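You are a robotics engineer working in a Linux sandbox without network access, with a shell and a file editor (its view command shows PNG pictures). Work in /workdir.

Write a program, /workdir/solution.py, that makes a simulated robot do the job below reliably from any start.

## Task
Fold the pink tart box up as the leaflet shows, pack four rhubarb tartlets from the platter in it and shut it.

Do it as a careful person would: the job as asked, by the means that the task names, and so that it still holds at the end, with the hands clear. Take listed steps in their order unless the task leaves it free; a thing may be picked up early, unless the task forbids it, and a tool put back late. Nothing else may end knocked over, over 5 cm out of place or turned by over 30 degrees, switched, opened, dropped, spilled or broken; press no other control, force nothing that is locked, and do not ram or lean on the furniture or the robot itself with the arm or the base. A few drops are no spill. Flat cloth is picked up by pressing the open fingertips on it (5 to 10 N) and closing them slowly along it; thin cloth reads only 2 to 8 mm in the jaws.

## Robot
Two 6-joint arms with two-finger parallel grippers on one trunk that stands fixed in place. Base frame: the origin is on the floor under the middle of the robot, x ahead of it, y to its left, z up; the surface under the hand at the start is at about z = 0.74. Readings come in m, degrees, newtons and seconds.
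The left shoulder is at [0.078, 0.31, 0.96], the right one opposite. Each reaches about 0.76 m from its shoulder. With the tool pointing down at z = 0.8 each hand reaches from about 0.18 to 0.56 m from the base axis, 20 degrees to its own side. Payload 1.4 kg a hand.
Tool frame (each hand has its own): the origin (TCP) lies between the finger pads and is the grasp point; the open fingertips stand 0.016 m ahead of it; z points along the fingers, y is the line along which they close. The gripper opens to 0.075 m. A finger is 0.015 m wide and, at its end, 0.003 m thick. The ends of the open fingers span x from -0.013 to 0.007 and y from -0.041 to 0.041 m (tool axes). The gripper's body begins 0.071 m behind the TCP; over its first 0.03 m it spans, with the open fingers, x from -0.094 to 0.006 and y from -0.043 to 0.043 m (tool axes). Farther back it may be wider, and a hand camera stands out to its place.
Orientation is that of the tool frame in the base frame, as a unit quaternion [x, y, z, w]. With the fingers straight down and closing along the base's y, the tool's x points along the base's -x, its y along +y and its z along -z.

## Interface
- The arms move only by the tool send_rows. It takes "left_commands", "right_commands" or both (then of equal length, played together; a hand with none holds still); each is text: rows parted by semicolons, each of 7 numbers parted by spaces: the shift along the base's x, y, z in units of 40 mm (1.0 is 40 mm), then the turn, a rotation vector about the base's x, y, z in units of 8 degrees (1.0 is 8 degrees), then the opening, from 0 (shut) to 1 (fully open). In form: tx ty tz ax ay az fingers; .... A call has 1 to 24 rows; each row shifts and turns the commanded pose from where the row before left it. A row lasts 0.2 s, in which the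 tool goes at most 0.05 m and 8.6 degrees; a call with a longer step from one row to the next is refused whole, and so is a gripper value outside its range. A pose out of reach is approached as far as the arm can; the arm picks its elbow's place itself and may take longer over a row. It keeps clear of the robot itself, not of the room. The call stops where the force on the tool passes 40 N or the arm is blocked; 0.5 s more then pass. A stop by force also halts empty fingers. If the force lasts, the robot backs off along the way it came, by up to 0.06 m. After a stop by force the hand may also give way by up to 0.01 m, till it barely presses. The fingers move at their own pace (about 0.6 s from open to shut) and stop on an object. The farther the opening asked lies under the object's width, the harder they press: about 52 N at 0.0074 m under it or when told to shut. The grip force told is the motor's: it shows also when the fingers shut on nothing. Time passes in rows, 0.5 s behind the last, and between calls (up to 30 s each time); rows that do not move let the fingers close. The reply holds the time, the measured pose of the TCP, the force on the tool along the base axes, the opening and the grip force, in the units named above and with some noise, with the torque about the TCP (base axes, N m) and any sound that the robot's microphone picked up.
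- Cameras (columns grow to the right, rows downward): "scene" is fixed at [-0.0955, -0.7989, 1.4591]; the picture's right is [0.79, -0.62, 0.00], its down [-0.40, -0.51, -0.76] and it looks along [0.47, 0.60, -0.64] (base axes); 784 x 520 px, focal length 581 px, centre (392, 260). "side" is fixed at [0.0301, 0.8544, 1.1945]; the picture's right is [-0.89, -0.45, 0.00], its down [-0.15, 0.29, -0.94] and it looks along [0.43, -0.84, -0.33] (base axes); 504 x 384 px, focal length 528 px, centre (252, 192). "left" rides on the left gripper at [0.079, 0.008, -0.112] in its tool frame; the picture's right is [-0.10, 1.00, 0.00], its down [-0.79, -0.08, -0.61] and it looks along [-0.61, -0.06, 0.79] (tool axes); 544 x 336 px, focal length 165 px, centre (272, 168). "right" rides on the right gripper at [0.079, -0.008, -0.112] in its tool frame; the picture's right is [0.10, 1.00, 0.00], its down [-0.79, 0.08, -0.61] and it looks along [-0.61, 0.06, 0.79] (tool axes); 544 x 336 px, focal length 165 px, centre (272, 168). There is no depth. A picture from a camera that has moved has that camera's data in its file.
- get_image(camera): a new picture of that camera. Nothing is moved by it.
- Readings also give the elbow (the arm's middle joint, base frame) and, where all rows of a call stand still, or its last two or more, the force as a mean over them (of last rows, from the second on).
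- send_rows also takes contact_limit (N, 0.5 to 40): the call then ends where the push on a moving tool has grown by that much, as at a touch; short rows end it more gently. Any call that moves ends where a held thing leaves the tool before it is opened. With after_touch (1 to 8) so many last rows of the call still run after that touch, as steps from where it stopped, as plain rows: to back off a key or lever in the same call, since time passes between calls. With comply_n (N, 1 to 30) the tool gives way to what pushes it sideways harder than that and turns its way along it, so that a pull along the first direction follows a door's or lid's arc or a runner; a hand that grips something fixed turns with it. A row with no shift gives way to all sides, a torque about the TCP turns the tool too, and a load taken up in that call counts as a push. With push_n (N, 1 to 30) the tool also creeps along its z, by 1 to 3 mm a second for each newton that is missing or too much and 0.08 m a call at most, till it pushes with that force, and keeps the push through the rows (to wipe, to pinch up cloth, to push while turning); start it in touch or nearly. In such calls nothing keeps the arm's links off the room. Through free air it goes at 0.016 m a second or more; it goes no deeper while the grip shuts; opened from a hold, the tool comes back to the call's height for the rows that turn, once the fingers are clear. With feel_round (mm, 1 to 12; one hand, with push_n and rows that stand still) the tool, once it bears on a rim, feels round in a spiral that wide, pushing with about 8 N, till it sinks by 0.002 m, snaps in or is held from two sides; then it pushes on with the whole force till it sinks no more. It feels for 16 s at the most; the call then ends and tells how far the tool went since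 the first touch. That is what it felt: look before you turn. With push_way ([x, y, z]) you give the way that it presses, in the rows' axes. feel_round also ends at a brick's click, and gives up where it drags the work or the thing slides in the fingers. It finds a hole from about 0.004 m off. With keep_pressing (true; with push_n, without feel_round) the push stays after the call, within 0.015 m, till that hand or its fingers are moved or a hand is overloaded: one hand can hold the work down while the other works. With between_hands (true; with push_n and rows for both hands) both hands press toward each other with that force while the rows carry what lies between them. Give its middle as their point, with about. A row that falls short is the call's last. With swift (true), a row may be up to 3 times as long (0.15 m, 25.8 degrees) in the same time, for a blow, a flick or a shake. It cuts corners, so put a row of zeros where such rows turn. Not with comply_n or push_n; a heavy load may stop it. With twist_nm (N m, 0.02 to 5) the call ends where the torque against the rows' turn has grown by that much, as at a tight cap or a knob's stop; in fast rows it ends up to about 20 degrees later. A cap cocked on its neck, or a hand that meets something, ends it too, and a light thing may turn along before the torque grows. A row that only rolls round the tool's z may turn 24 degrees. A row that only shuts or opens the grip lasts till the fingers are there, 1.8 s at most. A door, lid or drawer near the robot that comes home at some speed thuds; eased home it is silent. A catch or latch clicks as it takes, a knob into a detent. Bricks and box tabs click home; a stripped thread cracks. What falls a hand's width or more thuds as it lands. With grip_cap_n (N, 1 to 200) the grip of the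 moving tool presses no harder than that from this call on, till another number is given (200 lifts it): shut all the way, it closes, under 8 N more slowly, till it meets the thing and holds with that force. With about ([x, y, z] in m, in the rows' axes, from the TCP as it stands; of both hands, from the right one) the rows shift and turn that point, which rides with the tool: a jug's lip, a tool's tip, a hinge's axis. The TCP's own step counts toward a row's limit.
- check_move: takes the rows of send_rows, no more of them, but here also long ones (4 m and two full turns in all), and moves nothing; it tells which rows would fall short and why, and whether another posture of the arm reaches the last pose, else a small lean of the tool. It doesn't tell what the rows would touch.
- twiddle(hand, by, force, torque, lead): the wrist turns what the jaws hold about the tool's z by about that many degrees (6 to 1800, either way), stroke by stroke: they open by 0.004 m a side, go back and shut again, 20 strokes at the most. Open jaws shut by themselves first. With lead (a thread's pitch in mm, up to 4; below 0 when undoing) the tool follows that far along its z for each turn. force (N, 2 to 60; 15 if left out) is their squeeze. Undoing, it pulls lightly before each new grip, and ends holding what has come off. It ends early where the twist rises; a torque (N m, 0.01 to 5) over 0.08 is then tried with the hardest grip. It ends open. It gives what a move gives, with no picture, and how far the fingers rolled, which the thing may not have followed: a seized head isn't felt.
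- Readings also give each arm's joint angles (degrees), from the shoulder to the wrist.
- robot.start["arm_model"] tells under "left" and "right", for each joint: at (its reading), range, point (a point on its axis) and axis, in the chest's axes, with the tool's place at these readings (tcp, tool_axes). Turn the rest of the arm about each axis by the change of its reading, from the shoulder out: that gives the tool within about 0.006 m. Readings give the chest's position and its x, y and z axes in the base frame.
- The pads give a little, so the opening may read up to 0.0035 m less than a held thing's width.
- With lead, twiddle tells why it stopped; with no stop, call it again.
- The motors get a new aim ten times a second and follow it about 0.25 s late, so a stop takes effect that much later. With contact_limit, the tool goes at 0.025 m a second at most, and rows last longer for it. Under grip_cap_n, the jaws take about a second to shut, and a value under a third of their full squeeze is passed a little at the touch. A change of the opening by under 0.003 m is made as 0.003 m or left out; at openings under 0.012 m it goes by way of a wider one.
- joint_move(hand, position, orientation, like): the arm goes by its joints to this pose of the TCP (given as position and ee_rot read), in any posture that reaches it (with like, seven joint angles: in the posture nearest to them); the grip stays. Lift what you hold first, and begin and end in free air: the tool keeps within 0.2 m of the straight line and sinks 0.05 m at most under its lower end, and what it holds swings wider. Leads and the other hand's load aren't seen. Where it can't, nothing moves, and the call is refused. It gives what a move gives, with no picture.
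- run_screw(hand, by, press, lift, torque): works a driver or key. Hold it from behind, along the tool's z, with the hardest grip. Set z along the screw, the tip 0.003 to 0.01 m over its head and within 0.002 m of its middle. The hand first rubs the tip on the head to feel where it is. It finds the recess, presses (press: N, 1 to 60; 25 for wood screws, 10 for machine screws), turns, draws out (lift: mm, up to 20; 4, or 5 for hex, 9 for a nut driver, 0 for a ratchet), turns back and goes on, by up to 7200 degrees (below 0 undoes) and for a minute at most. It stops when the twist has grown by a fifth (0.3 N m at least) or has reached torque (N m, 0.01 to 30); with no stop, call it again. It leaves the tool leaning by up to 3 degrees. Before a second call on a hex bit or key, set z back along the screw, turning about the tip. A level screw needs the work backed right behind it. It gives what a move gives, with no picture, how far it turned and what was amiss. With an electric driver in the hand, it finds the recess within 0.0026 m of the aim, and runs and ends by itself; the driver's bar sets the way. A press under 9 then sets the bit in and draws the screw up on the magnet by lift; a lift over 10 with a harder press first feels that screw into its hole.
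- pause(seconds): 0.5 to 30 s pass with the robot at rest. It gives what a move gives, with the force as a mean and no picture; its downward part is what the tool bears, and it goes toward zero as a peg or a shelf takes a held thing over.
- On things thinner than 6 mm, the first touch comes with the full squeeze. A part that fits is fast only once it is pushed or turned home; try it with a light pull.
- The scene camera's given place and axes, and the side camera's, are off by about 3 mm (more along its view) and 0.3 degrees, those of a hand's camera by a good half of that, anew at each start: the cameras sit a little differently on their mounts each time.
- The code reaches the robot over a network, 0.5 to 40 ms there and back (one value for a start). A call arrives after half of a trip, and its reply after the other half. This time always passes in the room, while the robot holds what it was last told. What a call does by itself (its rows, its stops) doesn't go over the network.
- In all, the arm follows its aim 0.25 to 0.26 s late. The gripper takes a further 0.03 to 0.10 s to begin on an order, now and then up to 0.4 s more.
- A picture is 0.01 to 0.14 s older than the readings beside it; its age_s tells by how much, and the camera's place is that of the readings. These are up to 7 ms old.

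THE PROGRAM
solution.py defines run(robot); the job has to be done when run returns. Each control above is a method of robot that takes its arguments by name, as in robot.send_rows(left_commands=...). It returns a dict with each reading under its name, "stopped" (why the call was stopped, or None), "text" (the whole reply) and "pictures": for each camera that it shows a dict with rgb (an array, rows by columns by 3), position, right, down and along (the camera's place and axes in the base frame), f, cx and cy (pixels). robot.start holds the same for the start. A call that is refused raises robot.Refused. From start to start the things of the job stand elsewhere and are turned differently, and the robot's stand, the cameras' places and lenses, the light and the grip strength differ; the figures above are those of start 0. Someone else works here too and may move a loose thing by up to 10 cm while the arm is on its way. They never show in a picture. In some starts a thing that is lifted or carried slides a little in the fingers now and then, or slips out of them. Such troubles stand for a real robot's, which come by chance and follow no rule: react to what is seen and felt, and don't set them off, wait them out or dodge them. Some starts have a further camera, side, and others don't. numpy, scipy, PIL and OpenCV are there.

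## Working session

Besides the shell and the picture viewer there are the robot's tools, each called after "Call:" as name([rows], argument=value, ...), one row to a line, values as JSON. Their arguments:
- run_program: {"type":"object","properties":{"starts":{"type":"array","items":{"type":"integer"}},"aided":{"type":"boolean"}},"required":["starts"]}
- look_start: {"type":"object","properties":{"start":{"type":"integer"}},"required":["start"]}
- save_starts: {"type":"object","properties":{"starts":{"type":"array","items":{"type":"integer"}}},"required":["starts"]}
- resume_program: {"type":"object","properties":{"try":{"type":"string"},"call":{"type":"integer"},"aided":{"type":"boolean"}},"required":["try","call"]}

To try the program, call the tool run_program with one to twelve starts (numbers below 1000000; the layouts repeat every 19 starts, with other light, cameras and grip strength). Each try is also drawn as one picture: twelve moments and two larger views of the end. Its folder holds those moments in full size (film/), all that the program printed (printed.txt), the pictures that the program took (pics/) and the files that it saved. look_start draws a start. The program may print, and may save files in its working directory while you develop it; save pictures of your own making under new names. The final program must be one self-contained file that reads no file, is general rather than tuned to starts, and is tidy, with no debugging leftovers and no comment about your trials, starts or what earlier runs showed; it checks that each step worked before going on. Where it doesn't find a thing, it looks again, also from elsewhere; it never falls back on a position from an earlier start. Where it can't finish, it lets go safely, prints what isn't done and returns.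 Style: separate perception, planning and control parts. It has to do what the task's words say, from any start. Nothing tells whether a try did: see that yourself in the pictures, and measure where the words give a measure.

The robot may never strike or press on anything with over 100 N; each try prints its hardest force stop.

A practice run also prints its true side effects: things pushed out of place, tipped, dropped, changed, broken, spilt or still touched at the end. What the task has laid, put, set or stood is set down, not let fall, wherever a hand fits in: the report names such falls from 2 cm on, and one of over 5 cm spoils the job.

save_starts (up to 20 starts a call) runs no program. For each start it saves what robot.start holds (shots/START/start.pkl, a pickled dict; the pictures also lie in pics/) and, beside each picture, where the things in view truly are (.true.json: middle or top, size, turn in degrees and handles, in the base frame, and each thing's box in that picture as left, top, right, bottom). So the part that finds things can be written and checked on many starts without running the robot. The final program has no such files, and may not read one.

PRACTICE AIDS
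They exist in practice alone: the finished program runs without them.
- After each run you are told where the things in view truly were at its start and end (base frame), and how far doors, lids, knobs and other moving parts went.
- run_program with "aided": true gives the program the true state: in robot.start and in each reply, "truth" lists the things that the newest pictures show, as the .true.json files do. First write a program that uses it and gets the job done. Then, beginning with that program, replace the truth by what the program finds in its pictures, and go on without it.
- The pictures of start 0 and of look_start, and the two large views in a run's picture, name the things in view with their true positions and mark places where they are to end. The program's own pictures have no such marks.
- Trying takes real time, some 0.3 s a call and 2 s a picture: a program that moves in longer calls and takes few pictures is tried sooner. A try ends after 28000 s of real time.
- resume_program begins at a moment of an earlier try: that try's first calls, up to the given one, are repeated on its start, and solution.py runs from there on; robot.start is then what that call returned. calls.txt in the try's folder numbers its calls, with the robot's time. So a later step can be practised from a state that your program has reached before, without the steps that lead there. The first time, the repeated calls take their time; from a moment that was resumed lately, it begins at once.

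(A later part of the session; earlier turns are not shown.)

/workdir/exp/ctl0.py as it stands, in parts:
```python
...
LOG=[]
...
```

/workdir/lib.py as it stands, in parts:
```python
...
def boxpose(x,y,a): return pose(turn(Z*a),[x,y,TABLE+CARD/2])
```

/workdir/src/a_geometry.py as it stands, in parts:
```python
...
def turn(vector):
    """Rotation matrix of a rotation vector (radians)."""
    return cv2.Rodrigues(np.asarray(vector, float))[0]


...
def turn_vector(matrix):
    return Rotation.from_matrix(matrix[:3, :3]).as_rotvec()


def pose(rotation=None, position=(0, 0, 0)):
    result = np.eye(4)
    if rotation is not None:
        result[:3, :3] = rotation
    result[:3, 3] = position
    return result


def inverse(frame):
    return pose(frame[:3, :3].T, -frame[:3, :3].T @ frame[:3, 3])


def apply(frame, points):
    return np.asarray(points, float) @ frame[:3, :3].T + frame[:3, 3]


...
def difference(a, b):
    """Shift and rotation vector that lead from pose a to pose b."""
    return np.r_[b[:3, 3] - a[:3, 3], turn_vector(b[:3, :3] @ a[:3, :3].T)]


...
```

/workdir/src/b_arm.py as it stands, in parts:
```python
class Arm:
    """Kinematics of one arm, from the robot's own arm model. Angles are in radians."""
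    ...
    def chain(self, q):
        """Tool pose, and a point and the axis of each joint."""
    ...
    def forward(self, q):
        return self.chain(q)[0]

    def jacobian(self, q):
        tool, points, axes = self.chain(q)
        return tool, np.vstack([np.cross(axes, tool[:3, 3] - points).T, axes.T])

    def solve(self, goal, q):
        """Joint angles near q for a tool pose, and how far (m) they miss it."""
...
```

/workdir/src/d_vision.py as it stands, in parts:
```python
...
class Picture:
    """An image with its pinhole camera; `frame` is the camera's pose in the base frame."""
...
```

View /workdir/v/a.png

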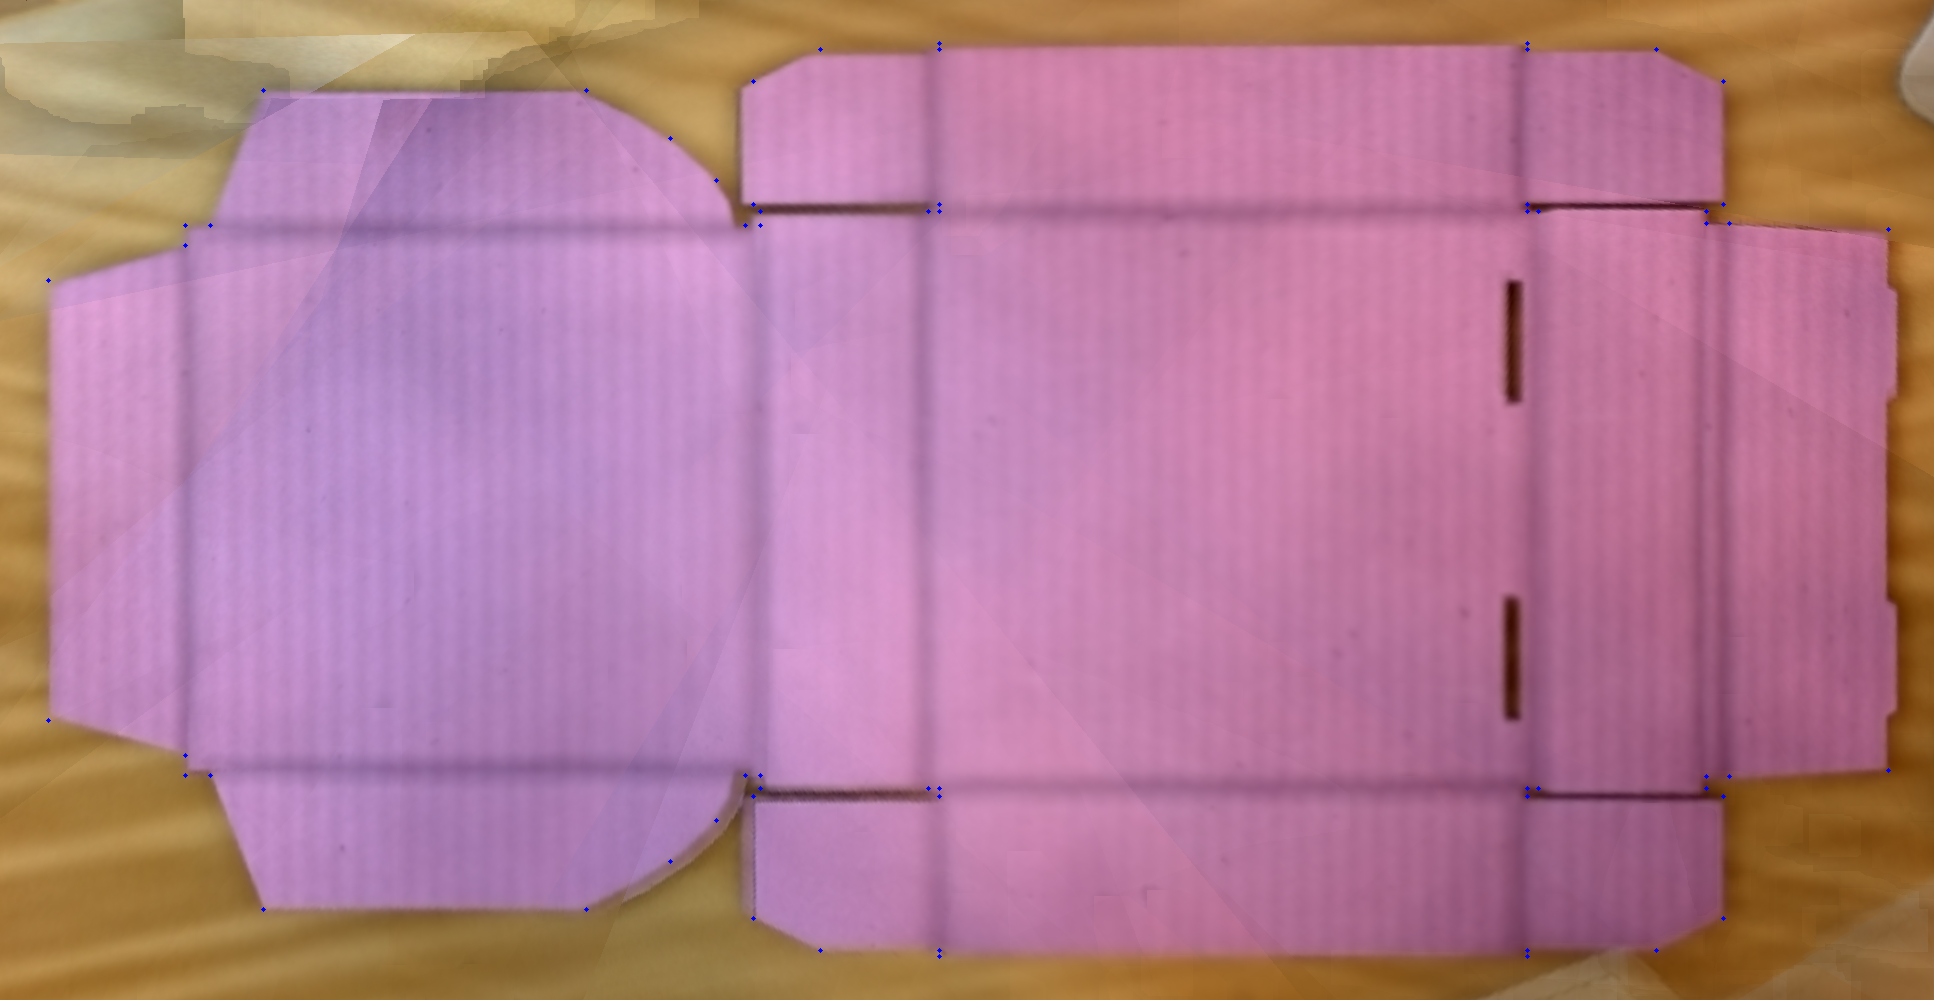

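```bash
cd /workdir; cat > t4.py <<'E'
from lib import *
from scipy.optimize import least_squares
F=pickle.load(open('fits.pkl','rb')); TP=pickle.load(open('true_poses.pkl','rb'))
def grav(arm,q):
    T,P,A=arm.chain(q)
    coms=[(1,1.47,(P[1]+P[2])/2),(2,0.98,(P[2]+P[3])/2),(3,0.47,(P[3]*.2+P[4]*.8)),(4,0.40,P[5]+0.03*-T[:3,2]),(5,0.8,P[5]+0.05*T[:3,2])]
    return np.array([sum(A[j]@np.cross(c-P[j],-9.81*m*Z) for k,m,c in coms if k>=j) for j in range(6)])
for s in (16,13,11):
  st=pickle.load(open(f'shots/{s}/start.pkl','rb'))
  for side in ('right','left'):
    arm=Arm(st['arm_model'][side],pose(None,[0,0,.96]))
    D=[]; qp=None
    for f in F:
        if f[0]!=s or f[1]!=side: continue
        r=f[3]; p=Picture(f[2]); q=np.radians(r[side+'_joint angles'])[Arm.JOINTS]
        T=pose(Rotation.from_quat(r[side+'_ee_rot']).as_matrix(),r[side+'_position'])
        D.append((q,p.frame,f[4],f[5],grav(arm,q),difference(arm.forward(q),T),inverse(arm.forward(q))@p.frame,np.sign(q-qp) if qp is not None else 0*q)); qp=q
    print('=====',s,side,'reading-FK',np.mean([d[5] for d in D],0)*1e3,np.std([d[5] for d in D],0)*1e3,'mount',np.mean([d[6][:3,3] for d in D],0),np.std([d[6][:3,3] for d in D],0))
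    def res(x,full=False):
        B=boxpose(*(TP[s]+x[:3])); M=pose(turn(x[6:9]),x[3:6]); out=[];js=[];pe=[]
        for q,fr,cam,Hh,g,_,m,dr in D:
            qt=q+x[9:15]+x[15:21]*g+x[21:27]*np.tanh(g/0.05)+x[27:33]*dr
            T,J=arm.jacobian(qt); c=inverse(B)@T@m@M
            E=c@inverse(cam); e=np.r_[E[:3,3],turn_vector(E)]
            Rb=B[:3,:3].T; Jw=Rb@J[3:]; Jv=Rb@J[:3]-np.cross(Jw.T,apply(inverse(B),T[:3,3])).T; Jb=np.vstack([Jv,Jw])
            C=np.linalg.inv(Hh)*1.5**2+Jb@Jb.T*np.radians(.15)**2
            out.append(np.linalg.solve(np.linalg.cholesky(C),e)); js.append(-np.radians(.15)**2*Jb.T@np.linalg.solve(C,e))
            tb=apply(inverse(B),T[:3,3]); pe.append(apply(E,tb)-tb)
        if full: return np.array(js),np.array(pe)
        return np.r_[np.concatenate(out),x/np.r_[.0005,.0005,.003,[.002]*3,[.003]*3,[.05]*6,[.01]*3,[.03]*3,[.02]*6,[.02]*6]]
    x=least_squares(res,np.zeros(33),loss='cauchy',f_scale=3,x_scale=.01,max_nfev=25).x
    print('mount',x[3:6]*1e3,np.degrees(x[6:9])); print(np.degrees(x[9:]).reshape(4,6).round(2))
    js,pe=res(x,True); print('joint rms',1.48*np.median(np.abs(np.degrees(js)),0),'pos',1.48*np.median(np.abs(pe),0)*1e3)
    if s==16 and side=='left':
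        for d,j,p in zip(D,js,pe): print(d[4].round(2),d[7],np.degrees(j).round(2),(p*1e3).round(1))
E
time python3 t4.py
```

```text
===== 16 right reading-FK [ 0.0194 -0.0477 -0.0483 -0.174   0.3813  0.0044] [0.2534 0.261  0.1784 1.3803 1.0866 1.1323] mount [ 0.0784 -0.0082 -0.1119] [0.0008 0.0008 0.0003]
mount [-1.1266 -0.9741  0.0574] [-0.0598  0.0461  0.0614]
[[ 0.53 -1.96  1.26 -3.22  0.98  0.48]
 [ 0.    0.12 -0.01  0.46  1.31 -0.  ]
 [ 0.   -0.3   0.2   0.06 -0.16 -0.  ]
 [-0.17 -0.01 -0.01 -0.05 -0.1   0.11]]
joint rms [0.121  0.0539 0.0387 0.0378 0.0877 0.0972] pos [2.6262 2.0807 1.1749]
===== 16 left reading-FK [-0.0498  0.0022  0.0002 -0.2037  0.3935  0.0066] [0.2237 0.1965 0.2454 1.3298 0.811  0.966 ] mount [ 0.0789  0.0075 -0.112 ] [0.0003 0.0002 0.0002]
mount [ 0.1785 -0.3275 -1.0599] [-0.0195  0.1072  0.0682]
[[-0.4   0.29  0.54  5.31 -0.14  1.99]
 [ 0.    0.02 -0.05  0.43  0.49  0.  ]
 [ 0.    0.05  0.09  0.03 -0.08  0.  ]
 [-0.13 -0.09 -0.02 -0.12 -0.08 -0.04]]
joint rms [0.1074 0.0798 0.0596 0.0727 0.0804 0.0574] pos [1.9146 0.9423 1.5627]
[ 0.   11.74  5.33  0.12 -0.31 -0.  ] [ 0.  0.  0.  0.  0. -0.] [ 0.16 -0.06 -0.02  0.03 -0.11 -0.03] [ 1.2  1.5 -0.8]
[ 0.   11.6   5.23 -0.02 -0.25 -0.  ] [ 1. -1. -1.  1. -1.  1.] [ 0.04  0.06  0.01 -0.04 -0.05  0.04] [ 2.9 -1.  -0.4]
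[ 0.   11.19  5.93  0.76  0.19  0.  ] [-1. -1.  1. -1. -1.  1.] [ 0.09 -0.05  0.01  0.06  0.03 -0.05] [ 2.1  3.  -3.3]
[ 0.   10.63  5.42  0.12  0.26  0.  ] [ 1. -1. -1.  1. -1. -1.] [ 0.07 -0.05 -0.06 -0.05 -0.01 -0.04] [ 2.2  0.9 -1.1]
[ 0.    8.43  4.69  0.1  -0.33 -0.  ] [ 1. -1.  1. -1.  1. -1.] [-0.01  0.08  0.05  0.   -0.05  0.01] [-0.  -0.8  2. ]
[ 0.   11.96  5.46  0.39  0.4   0.  ] [-1.  1. -1.  1. -1.  1.] [-0.1  -0.17  0.02  0.12 -0.   -0.05] [ 0.9  0.3 -3.3]
[ 0.   10.56  5.1  -0.18 -0.06 -0.  ] [ 1. -1.  0.  1.  1.  1.] [ 0.01 -0.04 -0.06 -0.05 -0.08  0.03] [-0.9  0.5 -0.1]
[ 0.   12.91  4.99 -0.28 -0.31 -0.  ] [ 1.  1. -1.  1.  1. -1.] [-0.14  0.11  0.06  0.02  0.19 -0.03] [-0.1 -0.5  0.3]
[ 0.   13.66  5.68  0.35  0.24 -0.  ] [-1.  1. -1. -1. -1.  1.] [ 0.03  0.16  0.18  0.14  0.1  -0.04] [ 4.2 -4.   1.7]
[0.   9.78 5.39 0.69 0.1  0.  ] [-1. -1.  1. -1.  1. -1.] [-0.01 -0.05 -0.05 -0.08 -0.14  0.11] [ 0.1  0.6 -0.2]
[ 0.   10.55  5.89  0.64  0.04  0.  ] [ 1.  1. -1.  1.  1. -1.] [ 0.05 -0.01  0.    0.06  0.02 -0.05] [-0.1  0.3 -0.3]
[ 0.   10.85  5.04 -0.21 -0.34 -0.  ] [ 1.  1. -1.  1.  1.  1.] [-0.09  0.04 -0.01 -0.01  0.1  -0.03] [-3.   0.7 -1.5]
[ 0.   11.04  5.45  0.19 -0.08  0.  ] [-1. -1.  1. -1. -1. -1.] [-0.09 -0.04 -0.01 -0.   -0.07  0.1 ] [ 0.2 -0.1 -0.6]
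[ 0.   11.17  5.32  0.93 -0.35 -0.  ] [ 1.  1.  1. -1.  1. -1.] [ 1.56 -1.52 -1.28 -0.76 -0.57 -0.02] [ 36.8  -1.5 -28.2]
[ 0.   11.64  4.95 -0.28 -0.04 -0.  ] [-1.  1. -1.  1. -1.  1.] [-0.05 -0.05  0.    0.04  0.15 -0.03] [ 2.2  0.1 -2.7]
[0.   8.38 5.37 0.25 0.16 0.  ] [ 1. -1.  1. -1. -1.  1.] [ 0.14  0.04  0.06  0.02 -0.1  -0.04] [2.8 0.  1.3]
[ 0.   10.53  5.5   0.29 -0.11  0.  ] [ 1.  1. -1.  1.  1.  1.] [-0.07  0.04 -0.07 -0.12  0.    0.07] [-1.8 -0.1  1. ]
[ 0.   10.05  5.36  0.23 -0.07  0.  ] [-1. -1.  1. -1. -1.  1.] [-0.07  0.15  0.02 -0.09 -0.03  0.14] [-2.5  1.3  0.6]
[ 0.    9.8   5.58  0.62  0.24 -0.  ] [-1. -1.  1. -1. -1. -1.] [ 0.07 -0.01 -0.04 -0.02  0.02 -0.04] [-0.9  1.5 -0.8]
[ 0.   11.43  5.16 -0.1   0.17 -0.  ] [ 1.  1. -1.  1.  1. -1.] [-0.19 -0.1  -0.04  0.04  0.04  0.14] [-0.1 -0.4 -1.5]
[ 0.   11.19  5.37  0.33  0.26  0.  ] [ 1. -1.  1. -1. -1.  1.] [-0.1  -0.03  0.09  0.13  0.06 -0.03] [-0.7 -1.2 -0.1]
[ 0.   11.78  5.82  0.6  -0.2  -0.  ] [ 1.  1. -1. -1.  1. -1.] [ 0.02  0.1   0.   -0.09  0.01 -0.09] [-1.4 -0.2  1.8]
===== 13 right reading-FK [ 0.0221  0.1063 -0.1434  0.2206 -0.0537  0.3176] [0.2174 0.2115 0.2566 0.9824 1.4513 0.9814] mount [ 0.0789 -0.0073 -0.1119] [0.0007 0.0005 0.0004]
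mount [-0.7424 -1.0395 -0.4132] [0.0144 0.0153 0.0152]
[[-0.71 -1.78  1.45  0.61 -1.48 -2.79]
 [ 0.    0.09  0.01  0.72  1.32 -0.  ]
 [ 0.   -0.27  0.23 -0.02 -0.12 -0.  ]
 [-0.18 -0.11 -0.1  -0.07 -0.14  0.06]]
joint rms [0.0959 0.0831 0.0546 0.0313 0.1046 0.0725] pos [2.3761 1.3626 0.9666]
===== 13 left reading-FK [-0.1459 -0.0106 -0.0927  0.1706  0.581  -0.4485] [0.1923 0.2167 0.2831 0.9896 1.0085 0.8793] mount [ 0.0789  0.0077 -0.1121] [0.0002 0.0002 0.0002]
mount [-0.2111 -0.2953  2.2622] [0.1881 0.1665 0.1244]
[[ 0.12  1.32 -0.97  1.68  1.08  0.72]
 [ 0.   -0.02 -0.13  0.6   0.11 -0.  ]
 [ 0.    0.21 -0.15  0.08  0.06 -0.  ]
 [-0.2   0.    0.05 -0.08 -0.11 -0.05]]
joint rms [0.0736 0.0558 0.0533 0.0476 0.0674 0.0509] pos [1.6992 1.3885 1.431 ]
===== 11 right reading-FK [-0.0068  0.0455  0.0427  0.2089 -0.187   0.2423] [0.2002 0.2397 0.2225 0.9556 0.8661 1.0308] mount [ 0.0794 -0.0076 -0.1122] [0.0005 0.0009 0.0003]
mount [-0.9495 -0.5628  1.3291] [-0.0347 -0.021  -0.0012]
[[-0.5  -1.25  1.14  1.05 -0.75 -0.68]
 [ 0.    0.06  0.16  0.3   0.83  0.  ]
 [-0.   -0.2   0.18  0.06 -0.06  0.  ]
 [-0.2  -0.15 -0.07 -0.07 -0.1   0.02]]
joint rms [0.0734 0.0646 0.0476 0.0702 0.1737 0.1159] pos [2.0126 1.7816 1.3476]
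===== 11 left reading-FK [-0.0591  0.0458 -0.1061  0.4402  0.2408 -0.4826] [0.2529 0.2529 0.3278 0.9161 0.8974 0.9444] mount [ 0.0792  0.0079 -0.112 ] [0.0002 0.0003 0.0003]
mount [-1.0775  1.1844 -0.3207] [0.0502 0.2001 0.1598]
[[-0.55  1.25 -0.56  1.97  0.67  2.46]
 [-0.   -0.02 -0.11  0.67 -0.29 -0.  ]
 [-0.    0.2  -0.09  0.08  0.08 -0.  ]
 [-0.16 -0.03  0.11 -0.07 -0.18 -0.  ]]
joint rms [0.1089 0.1372 0.0855 0.0818 0.0675 0.0798] pos [1.6967 2.0717 2.523 ]
real	0m15.540s
user	0m15.507s
sys	0m0.185s
```

```bash
cd /workdir; cat > t5.py <<'E'
from lib import *
for s in (16,13,11):
  st=pickle.load(open(f'shots/{s}/start.pkl','rb')); LOG=pickle.load(open(f'runs/003_start{s}/log.pkl','rb'))
  for side in ('right','left'):
    arm=Arm(st['arm_model'][side],pose(None,[0,0,.96]))
    M=[e for e in LOG if e[0]=='move' and e[1]==side]; A=[]
    for a,b,c in zip(M,M[1:],M[2:]):
        if np.abs(b[3]-c[3]).max()>1e-3: continue
        q1=np.radians(b[4][side+'_joint angles'])[Arm.JOINTS]; q2=np.radians(c[4][side+'_joint angles'])[Arm.JOINTS]
        J=arm.jacobian(q2)[1]; tau=J.T@np.r_[c[4][side+'_mean force'],c[4][side+'_ft_torque']]
        A.append([np.degrees(b[3]-a[3]),np.degrees(q1-b[3]),np.degrees(q2-b[3]),tau])
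        if s==16 and side=='right': print(*[np.round(v,k) for v,k in zip(A[-1],(0,1,1,2))])
    A=np.array(A); sg=np.sign(A[:,0])
    print(s,side)
    for k in (1,2):
        f=np.array([np.polyfit(sg[:,j],A[:,k,j],1) for j in range(6)]); print('  lag',f[:,0].round(2),'bias',f[:,1].round(2),'sd',(A[:,k]-sg*f[:,0]-f[:,1]).std(0).round(2))
    print('  kp',np.array([np.polyfit(np.radians(A[:,2,j]),A[:,3,j],1) for j in range(6)]).T.round(2).tolist())
E
python3 t5.py
```

```text
[ 52.  -4.  55. -84. -33. 106.] [-0.   1.5 -1.2  3.3  1.3 -2.7] [ 0.1  1.4 -1.   1.4  1.1 -0.7] [-0.39 -0.05 -0.76 -0.4   0.3   0.03]
[-33.  25. -57.  78.   9. -90.] [ 0.2 -1.8  1.2 -3.3 -1.   3.4] [ 0.1 -1.7  1.1 -1.1 -0.9  0.9] [ 0.16  0.34  0.9   0.65 -0.01  0.04]
[ 36. -10.  28. -18.  12. -12.] [ 0.1  1.8 -0.6  1.7 -1.5  1.2] [ 0.2  1.6 -0.6  1.  -1.   0.9] [-0.08 -0.18 -0.92 -0.71 -0.04 -0.04]
[ 19.  11. -39.  13.   6.  56.] [-0.1 -1.8  1.4 -2.4 -1.3 -3. ] [ 0.  -1.4  1.4 -1.6 -0.9 -1. ] [ 0.2   0.61  1.2   0.91  0.01 -0.13]
[ -7.  -7.  24.  -2. -19.  35.] [ 0.6  2.2 -1.   0.8  1.7 -1.9] [ 0.6  2.  -1.   0.8  1.1 -0.8] [-0.39 -0.14 -0.89 -0.7  -0.02  0.14]
[-15. -28.  47. -46.  42. -80.] [ 0.7  1.3 -0.8  2.3 -1.6  2.4] [ 0.7  1.3 -0.8  1.2 -0.8  0.9] [ 0.21 -0.12 -0.71 -0.46 -0.09  0.  ]
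[ 32.  25. -47.  28. -26. -68.] [-0.1 -1.4  1.3 -2.   1.   1.7] [-0.1 -1.3  1.3 -1.5  0.8  0.6] [-0.07  0.3   0.99  0.74  0.01  0.15]
[-27.  -9.  10.  -5.   7.  39.] [ 0.3  1.6 -0.5  1.1 -0.6 -1.6] [ 0.3  1.6 -0.3  0.8 -0.6 -0.7] [ 0.18 -0.2  -0.91 -0.69 -0.03 -0.13]
[ 25.  15. -12.  -5.   7. -23.] [-0.2 -1.5  1.3  1.2 -1.5  1.3] [-0.1 -1.5  1.3  0.9 -1.   0.5] [-0.19  0.3   0.86  0.67 -0.02  0.11]
[-15.  -2.   2.  35. -17. 146.] [ 0.3  1.5 -0.7 -1.5  1.1 -2.3] [ 0.3  1.5 -0.7 -1.1  0.8 -0.8] [-0.15 -0.17 -0.72 -0.61  0.03  0.02]
[-29.  -0.   3. -22.   5. -86.] [ 0.4  1.7 -0.6  1.5 -0.6  2.9] [ 0.3  1.7 -0.6  1.1 -0.5  0.8] [ 0.01 -0.32 -1.04 -0.78 -0.06  0.03]
[ 15.  -2.  -0.  -4. -17. -19.] [-0.1  1.3  0.1  1.   1.4  1.5] [-0.   1.3  0.1  1.   0.7  0.6] [-0.19 -0.14 -0.66 -0.52  0.05  0.02]
[-21.  -9.  17. -14.  -6.  76.] [ 0.3  1.9 -1.1  1.7  1.  -2.5] [ 0.2  1.8 -1.1  1.4  0.9 -1. ] [-0.32 -0.02 -0.72 -0.53  0.13  0.07]
[ 42. -28.  41. -19.  50. -66.] [-0.3  1.  -0.7  1.7 -1.7  1.8] [-0.2  1.  -0.7  1.3 -0.9  0.8] [ 0.07 -0.2  -0.7  -0.44 -0.06  0.03]
[ 17.  55. -96.  60.  -6. -36.] [ 0.  -1.8  1.7 -3.1  1.   1.7] [ 0.  -1.4  0.7 -0.8  0.7  0.8] [-0.46  0.58  1.16  0.99 -0.04  0.22]
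[-64. -35.  73. -60. -36. 101.] [ 0.5  1.6 -1.2  2.5  1.6 -1.8] [ 0.5  1.5 -1.1  1.6  0.9 -0.8] [-0.28 -0.12 -0.77 -0.5   0.14  0.04]
[ 25.  -3.  -8.  30.  58. -69.] [-0.2  1.4  1.  -1.5 -1.8  1.7] [-0.2  1.3  1.  -1.1 -0.9  0.7] [-0.08  0.33  0.2  -0.14 -0.19  0.07]
[ -2.  39. -58.  29. -49.  68.] [ 0.5 -1.3  0.8 -1.4  2.1 -2.1] [ 0.4 -1.3  0.7 -0.9  0.9 -0.9] [ 0.48  0.56  1.21  0.99  0.01 -0.16]
[-15. -35.  56. -49. -26.   0.] [ 0.5  1.5 -1.3  3.5  2.1 -0.7] [ 0.5  1.5 -1.2  1.6  1.1 -0.7] [-0.38 -0.08 -0.67 -0.41  0.16  0.08]
[-18. -40.  31.   7.  33.   4.] [ 0.7  1.  -1.2 -1.2 -1.2 -0.6] [ 0.6  0.9 -1.  -1.1 -0.7 -0.5] [-0.04 -0.24 -0.7  -0.47 -0.02  0.08]
[ 34.  35. -33.   9.   4. -97.] [-0.4 -1.4  1.3 -1.3 -0.8  1.9] [-0.4 -1.4  1.3 -0.9 -0.8  0.7] [-0.16  0.3   0.92  0.58 -0.01  0.11]
[ 31. -21.  44. -46.   7. -31.] [ 0.2  0.5 -0.6  3.1 -0.8  1.8] [ 0.2  0.5 -0.6  1.9 -0.5  0.8] [ 0.08 -0.14 -0.63 -0.33 -0.09 -0.03]
16 right
  lag [-0.28 -1.53 -1.   -1.96 -1.31 -1.93] bias [ 0.16 -0.06  0.11 -0.    0.12  0.02] sd [0.16 0.35 0.35 0.82 0.4  0.68]
  lag [-0.23 -1.43 -0.91 -1.17 -0.84 -0.77] bias [ 0.17 -0.02  0.08  0.06  0.05 -0.01] sd [0.17 0.31 0.32 0.3  0.16 0.14]
  kp [[3.97, -10.27, 46.54, -19.37, 4.34, 1.99], [-0.09, 0.14, -0.08, -0.01, 0.01, 0.03]]
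16 left
  lag [-0.19 -1.43 -0.78 -1.7  -1.82 -2.06] bias [ 0.05  0.41  0.02 -0.08  0.06  0.09] sd [0.18 0.66 0.48 1.44 0.43 0.43]
  lag [-0.16 -1.41 -0.71 -1.01 -1.13 -0.94] bias [ 0.05  0.4   0.08 -0.15  0.03 -0.01] sd [0.18 0.64 0.42 1.25 0.1  0.15]
  kp [[1.77, -6.78, 52.66, -12.11, 2.28, 2.7], [-0.08, 0.19, 0.01, 0.08, 0.01, 0.02]]
13 right
  lag [-0.33 -1.61 -0.97 -1.86 -1.58 -1.97] bias [0.14 0.03 0.09 0.1  0.08 0.01] sd [0.21 0.44 0.4  0.66 0.31 0.6 ]
  lag [-0.31 -1.52 -0.83 -1.17 -1.16 -0.88] bias [0.15 0.01 0.06 0.13 0.07 0.06] sd [0.23 0.42 0.38 0.31 0.14 0.23]
  kp [[5.73, -6.11, 45.16, -18.58, 4.27, 2.31], [-0.08, 0.1, -0.04, 0.05, 0.0, 0.03]]
13 left
  lag [-0.23 -1.49 -1.11 -1.84 -1.75 -1.88] bias [-0.11  0.49  0.02  0.24 -0.17 -0.18] sd [0.18 0.64 0.35 0.66 0.37 0.62]
  lag [-0.21 -1.42 -0.99 -1.16 -1.15 -0.83] bias [-0.11  0.47 -0.02  0.16 -0.07 -0.1 ] sd [0.16 0.62 0.39 0.33 0.09 0.16]
  kp [[3.54, -9.06, 42.74, -13.61, 1.86, 2.12], [-0.05, 0.17, 0.02, -0.03, 0.0, 0.01]]
11 right
  lag [-0.27 -1.49 -1.14 -2.02 -1.36 -1.76] bias [-0.06  0.13  0.31  0.1   0.03 -0.09] sd [0.31 0.33 0.47 0.81 0.45 0.58]
  lag [-0.25 -1.44 -1.04 -1.4  -0.99 -0.79] bias [-0.04  0.13  0.34 -0.01  0.07 -0.11] sd [0.32 0.32 0.48 0.39 0.26 0.19]
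  kp [[3.38, -8.55, 38.55, -11.18, 4.3, 1.61], [-0.08, 0.17, -0.22, -0.03, 0.0, 0.04]]
11 left
  lag [-0.33 -1.93 -1.23 -1.66 -1.49 -1.56] bias [ 0.03  0.11  0.36 -0.03  0.1   0.08] sd [0.17 0.75 1.16 0.74 0.36 0.52]
  lag [-0.32 -1.87 -1.12 -1.2  -0.91 -0.69] bias [ 0.02  0.09  0.39 -0.08 -0.05  0.09] sd [0.16 0.73 1.18 0.53 0.09 0.22]
  kp [[3.06, -10.59, 26.65, -28.22, 2.68, 1.77], [0.01, 0.13, -0.17, -0.03, -0.01, -0.01]]
```

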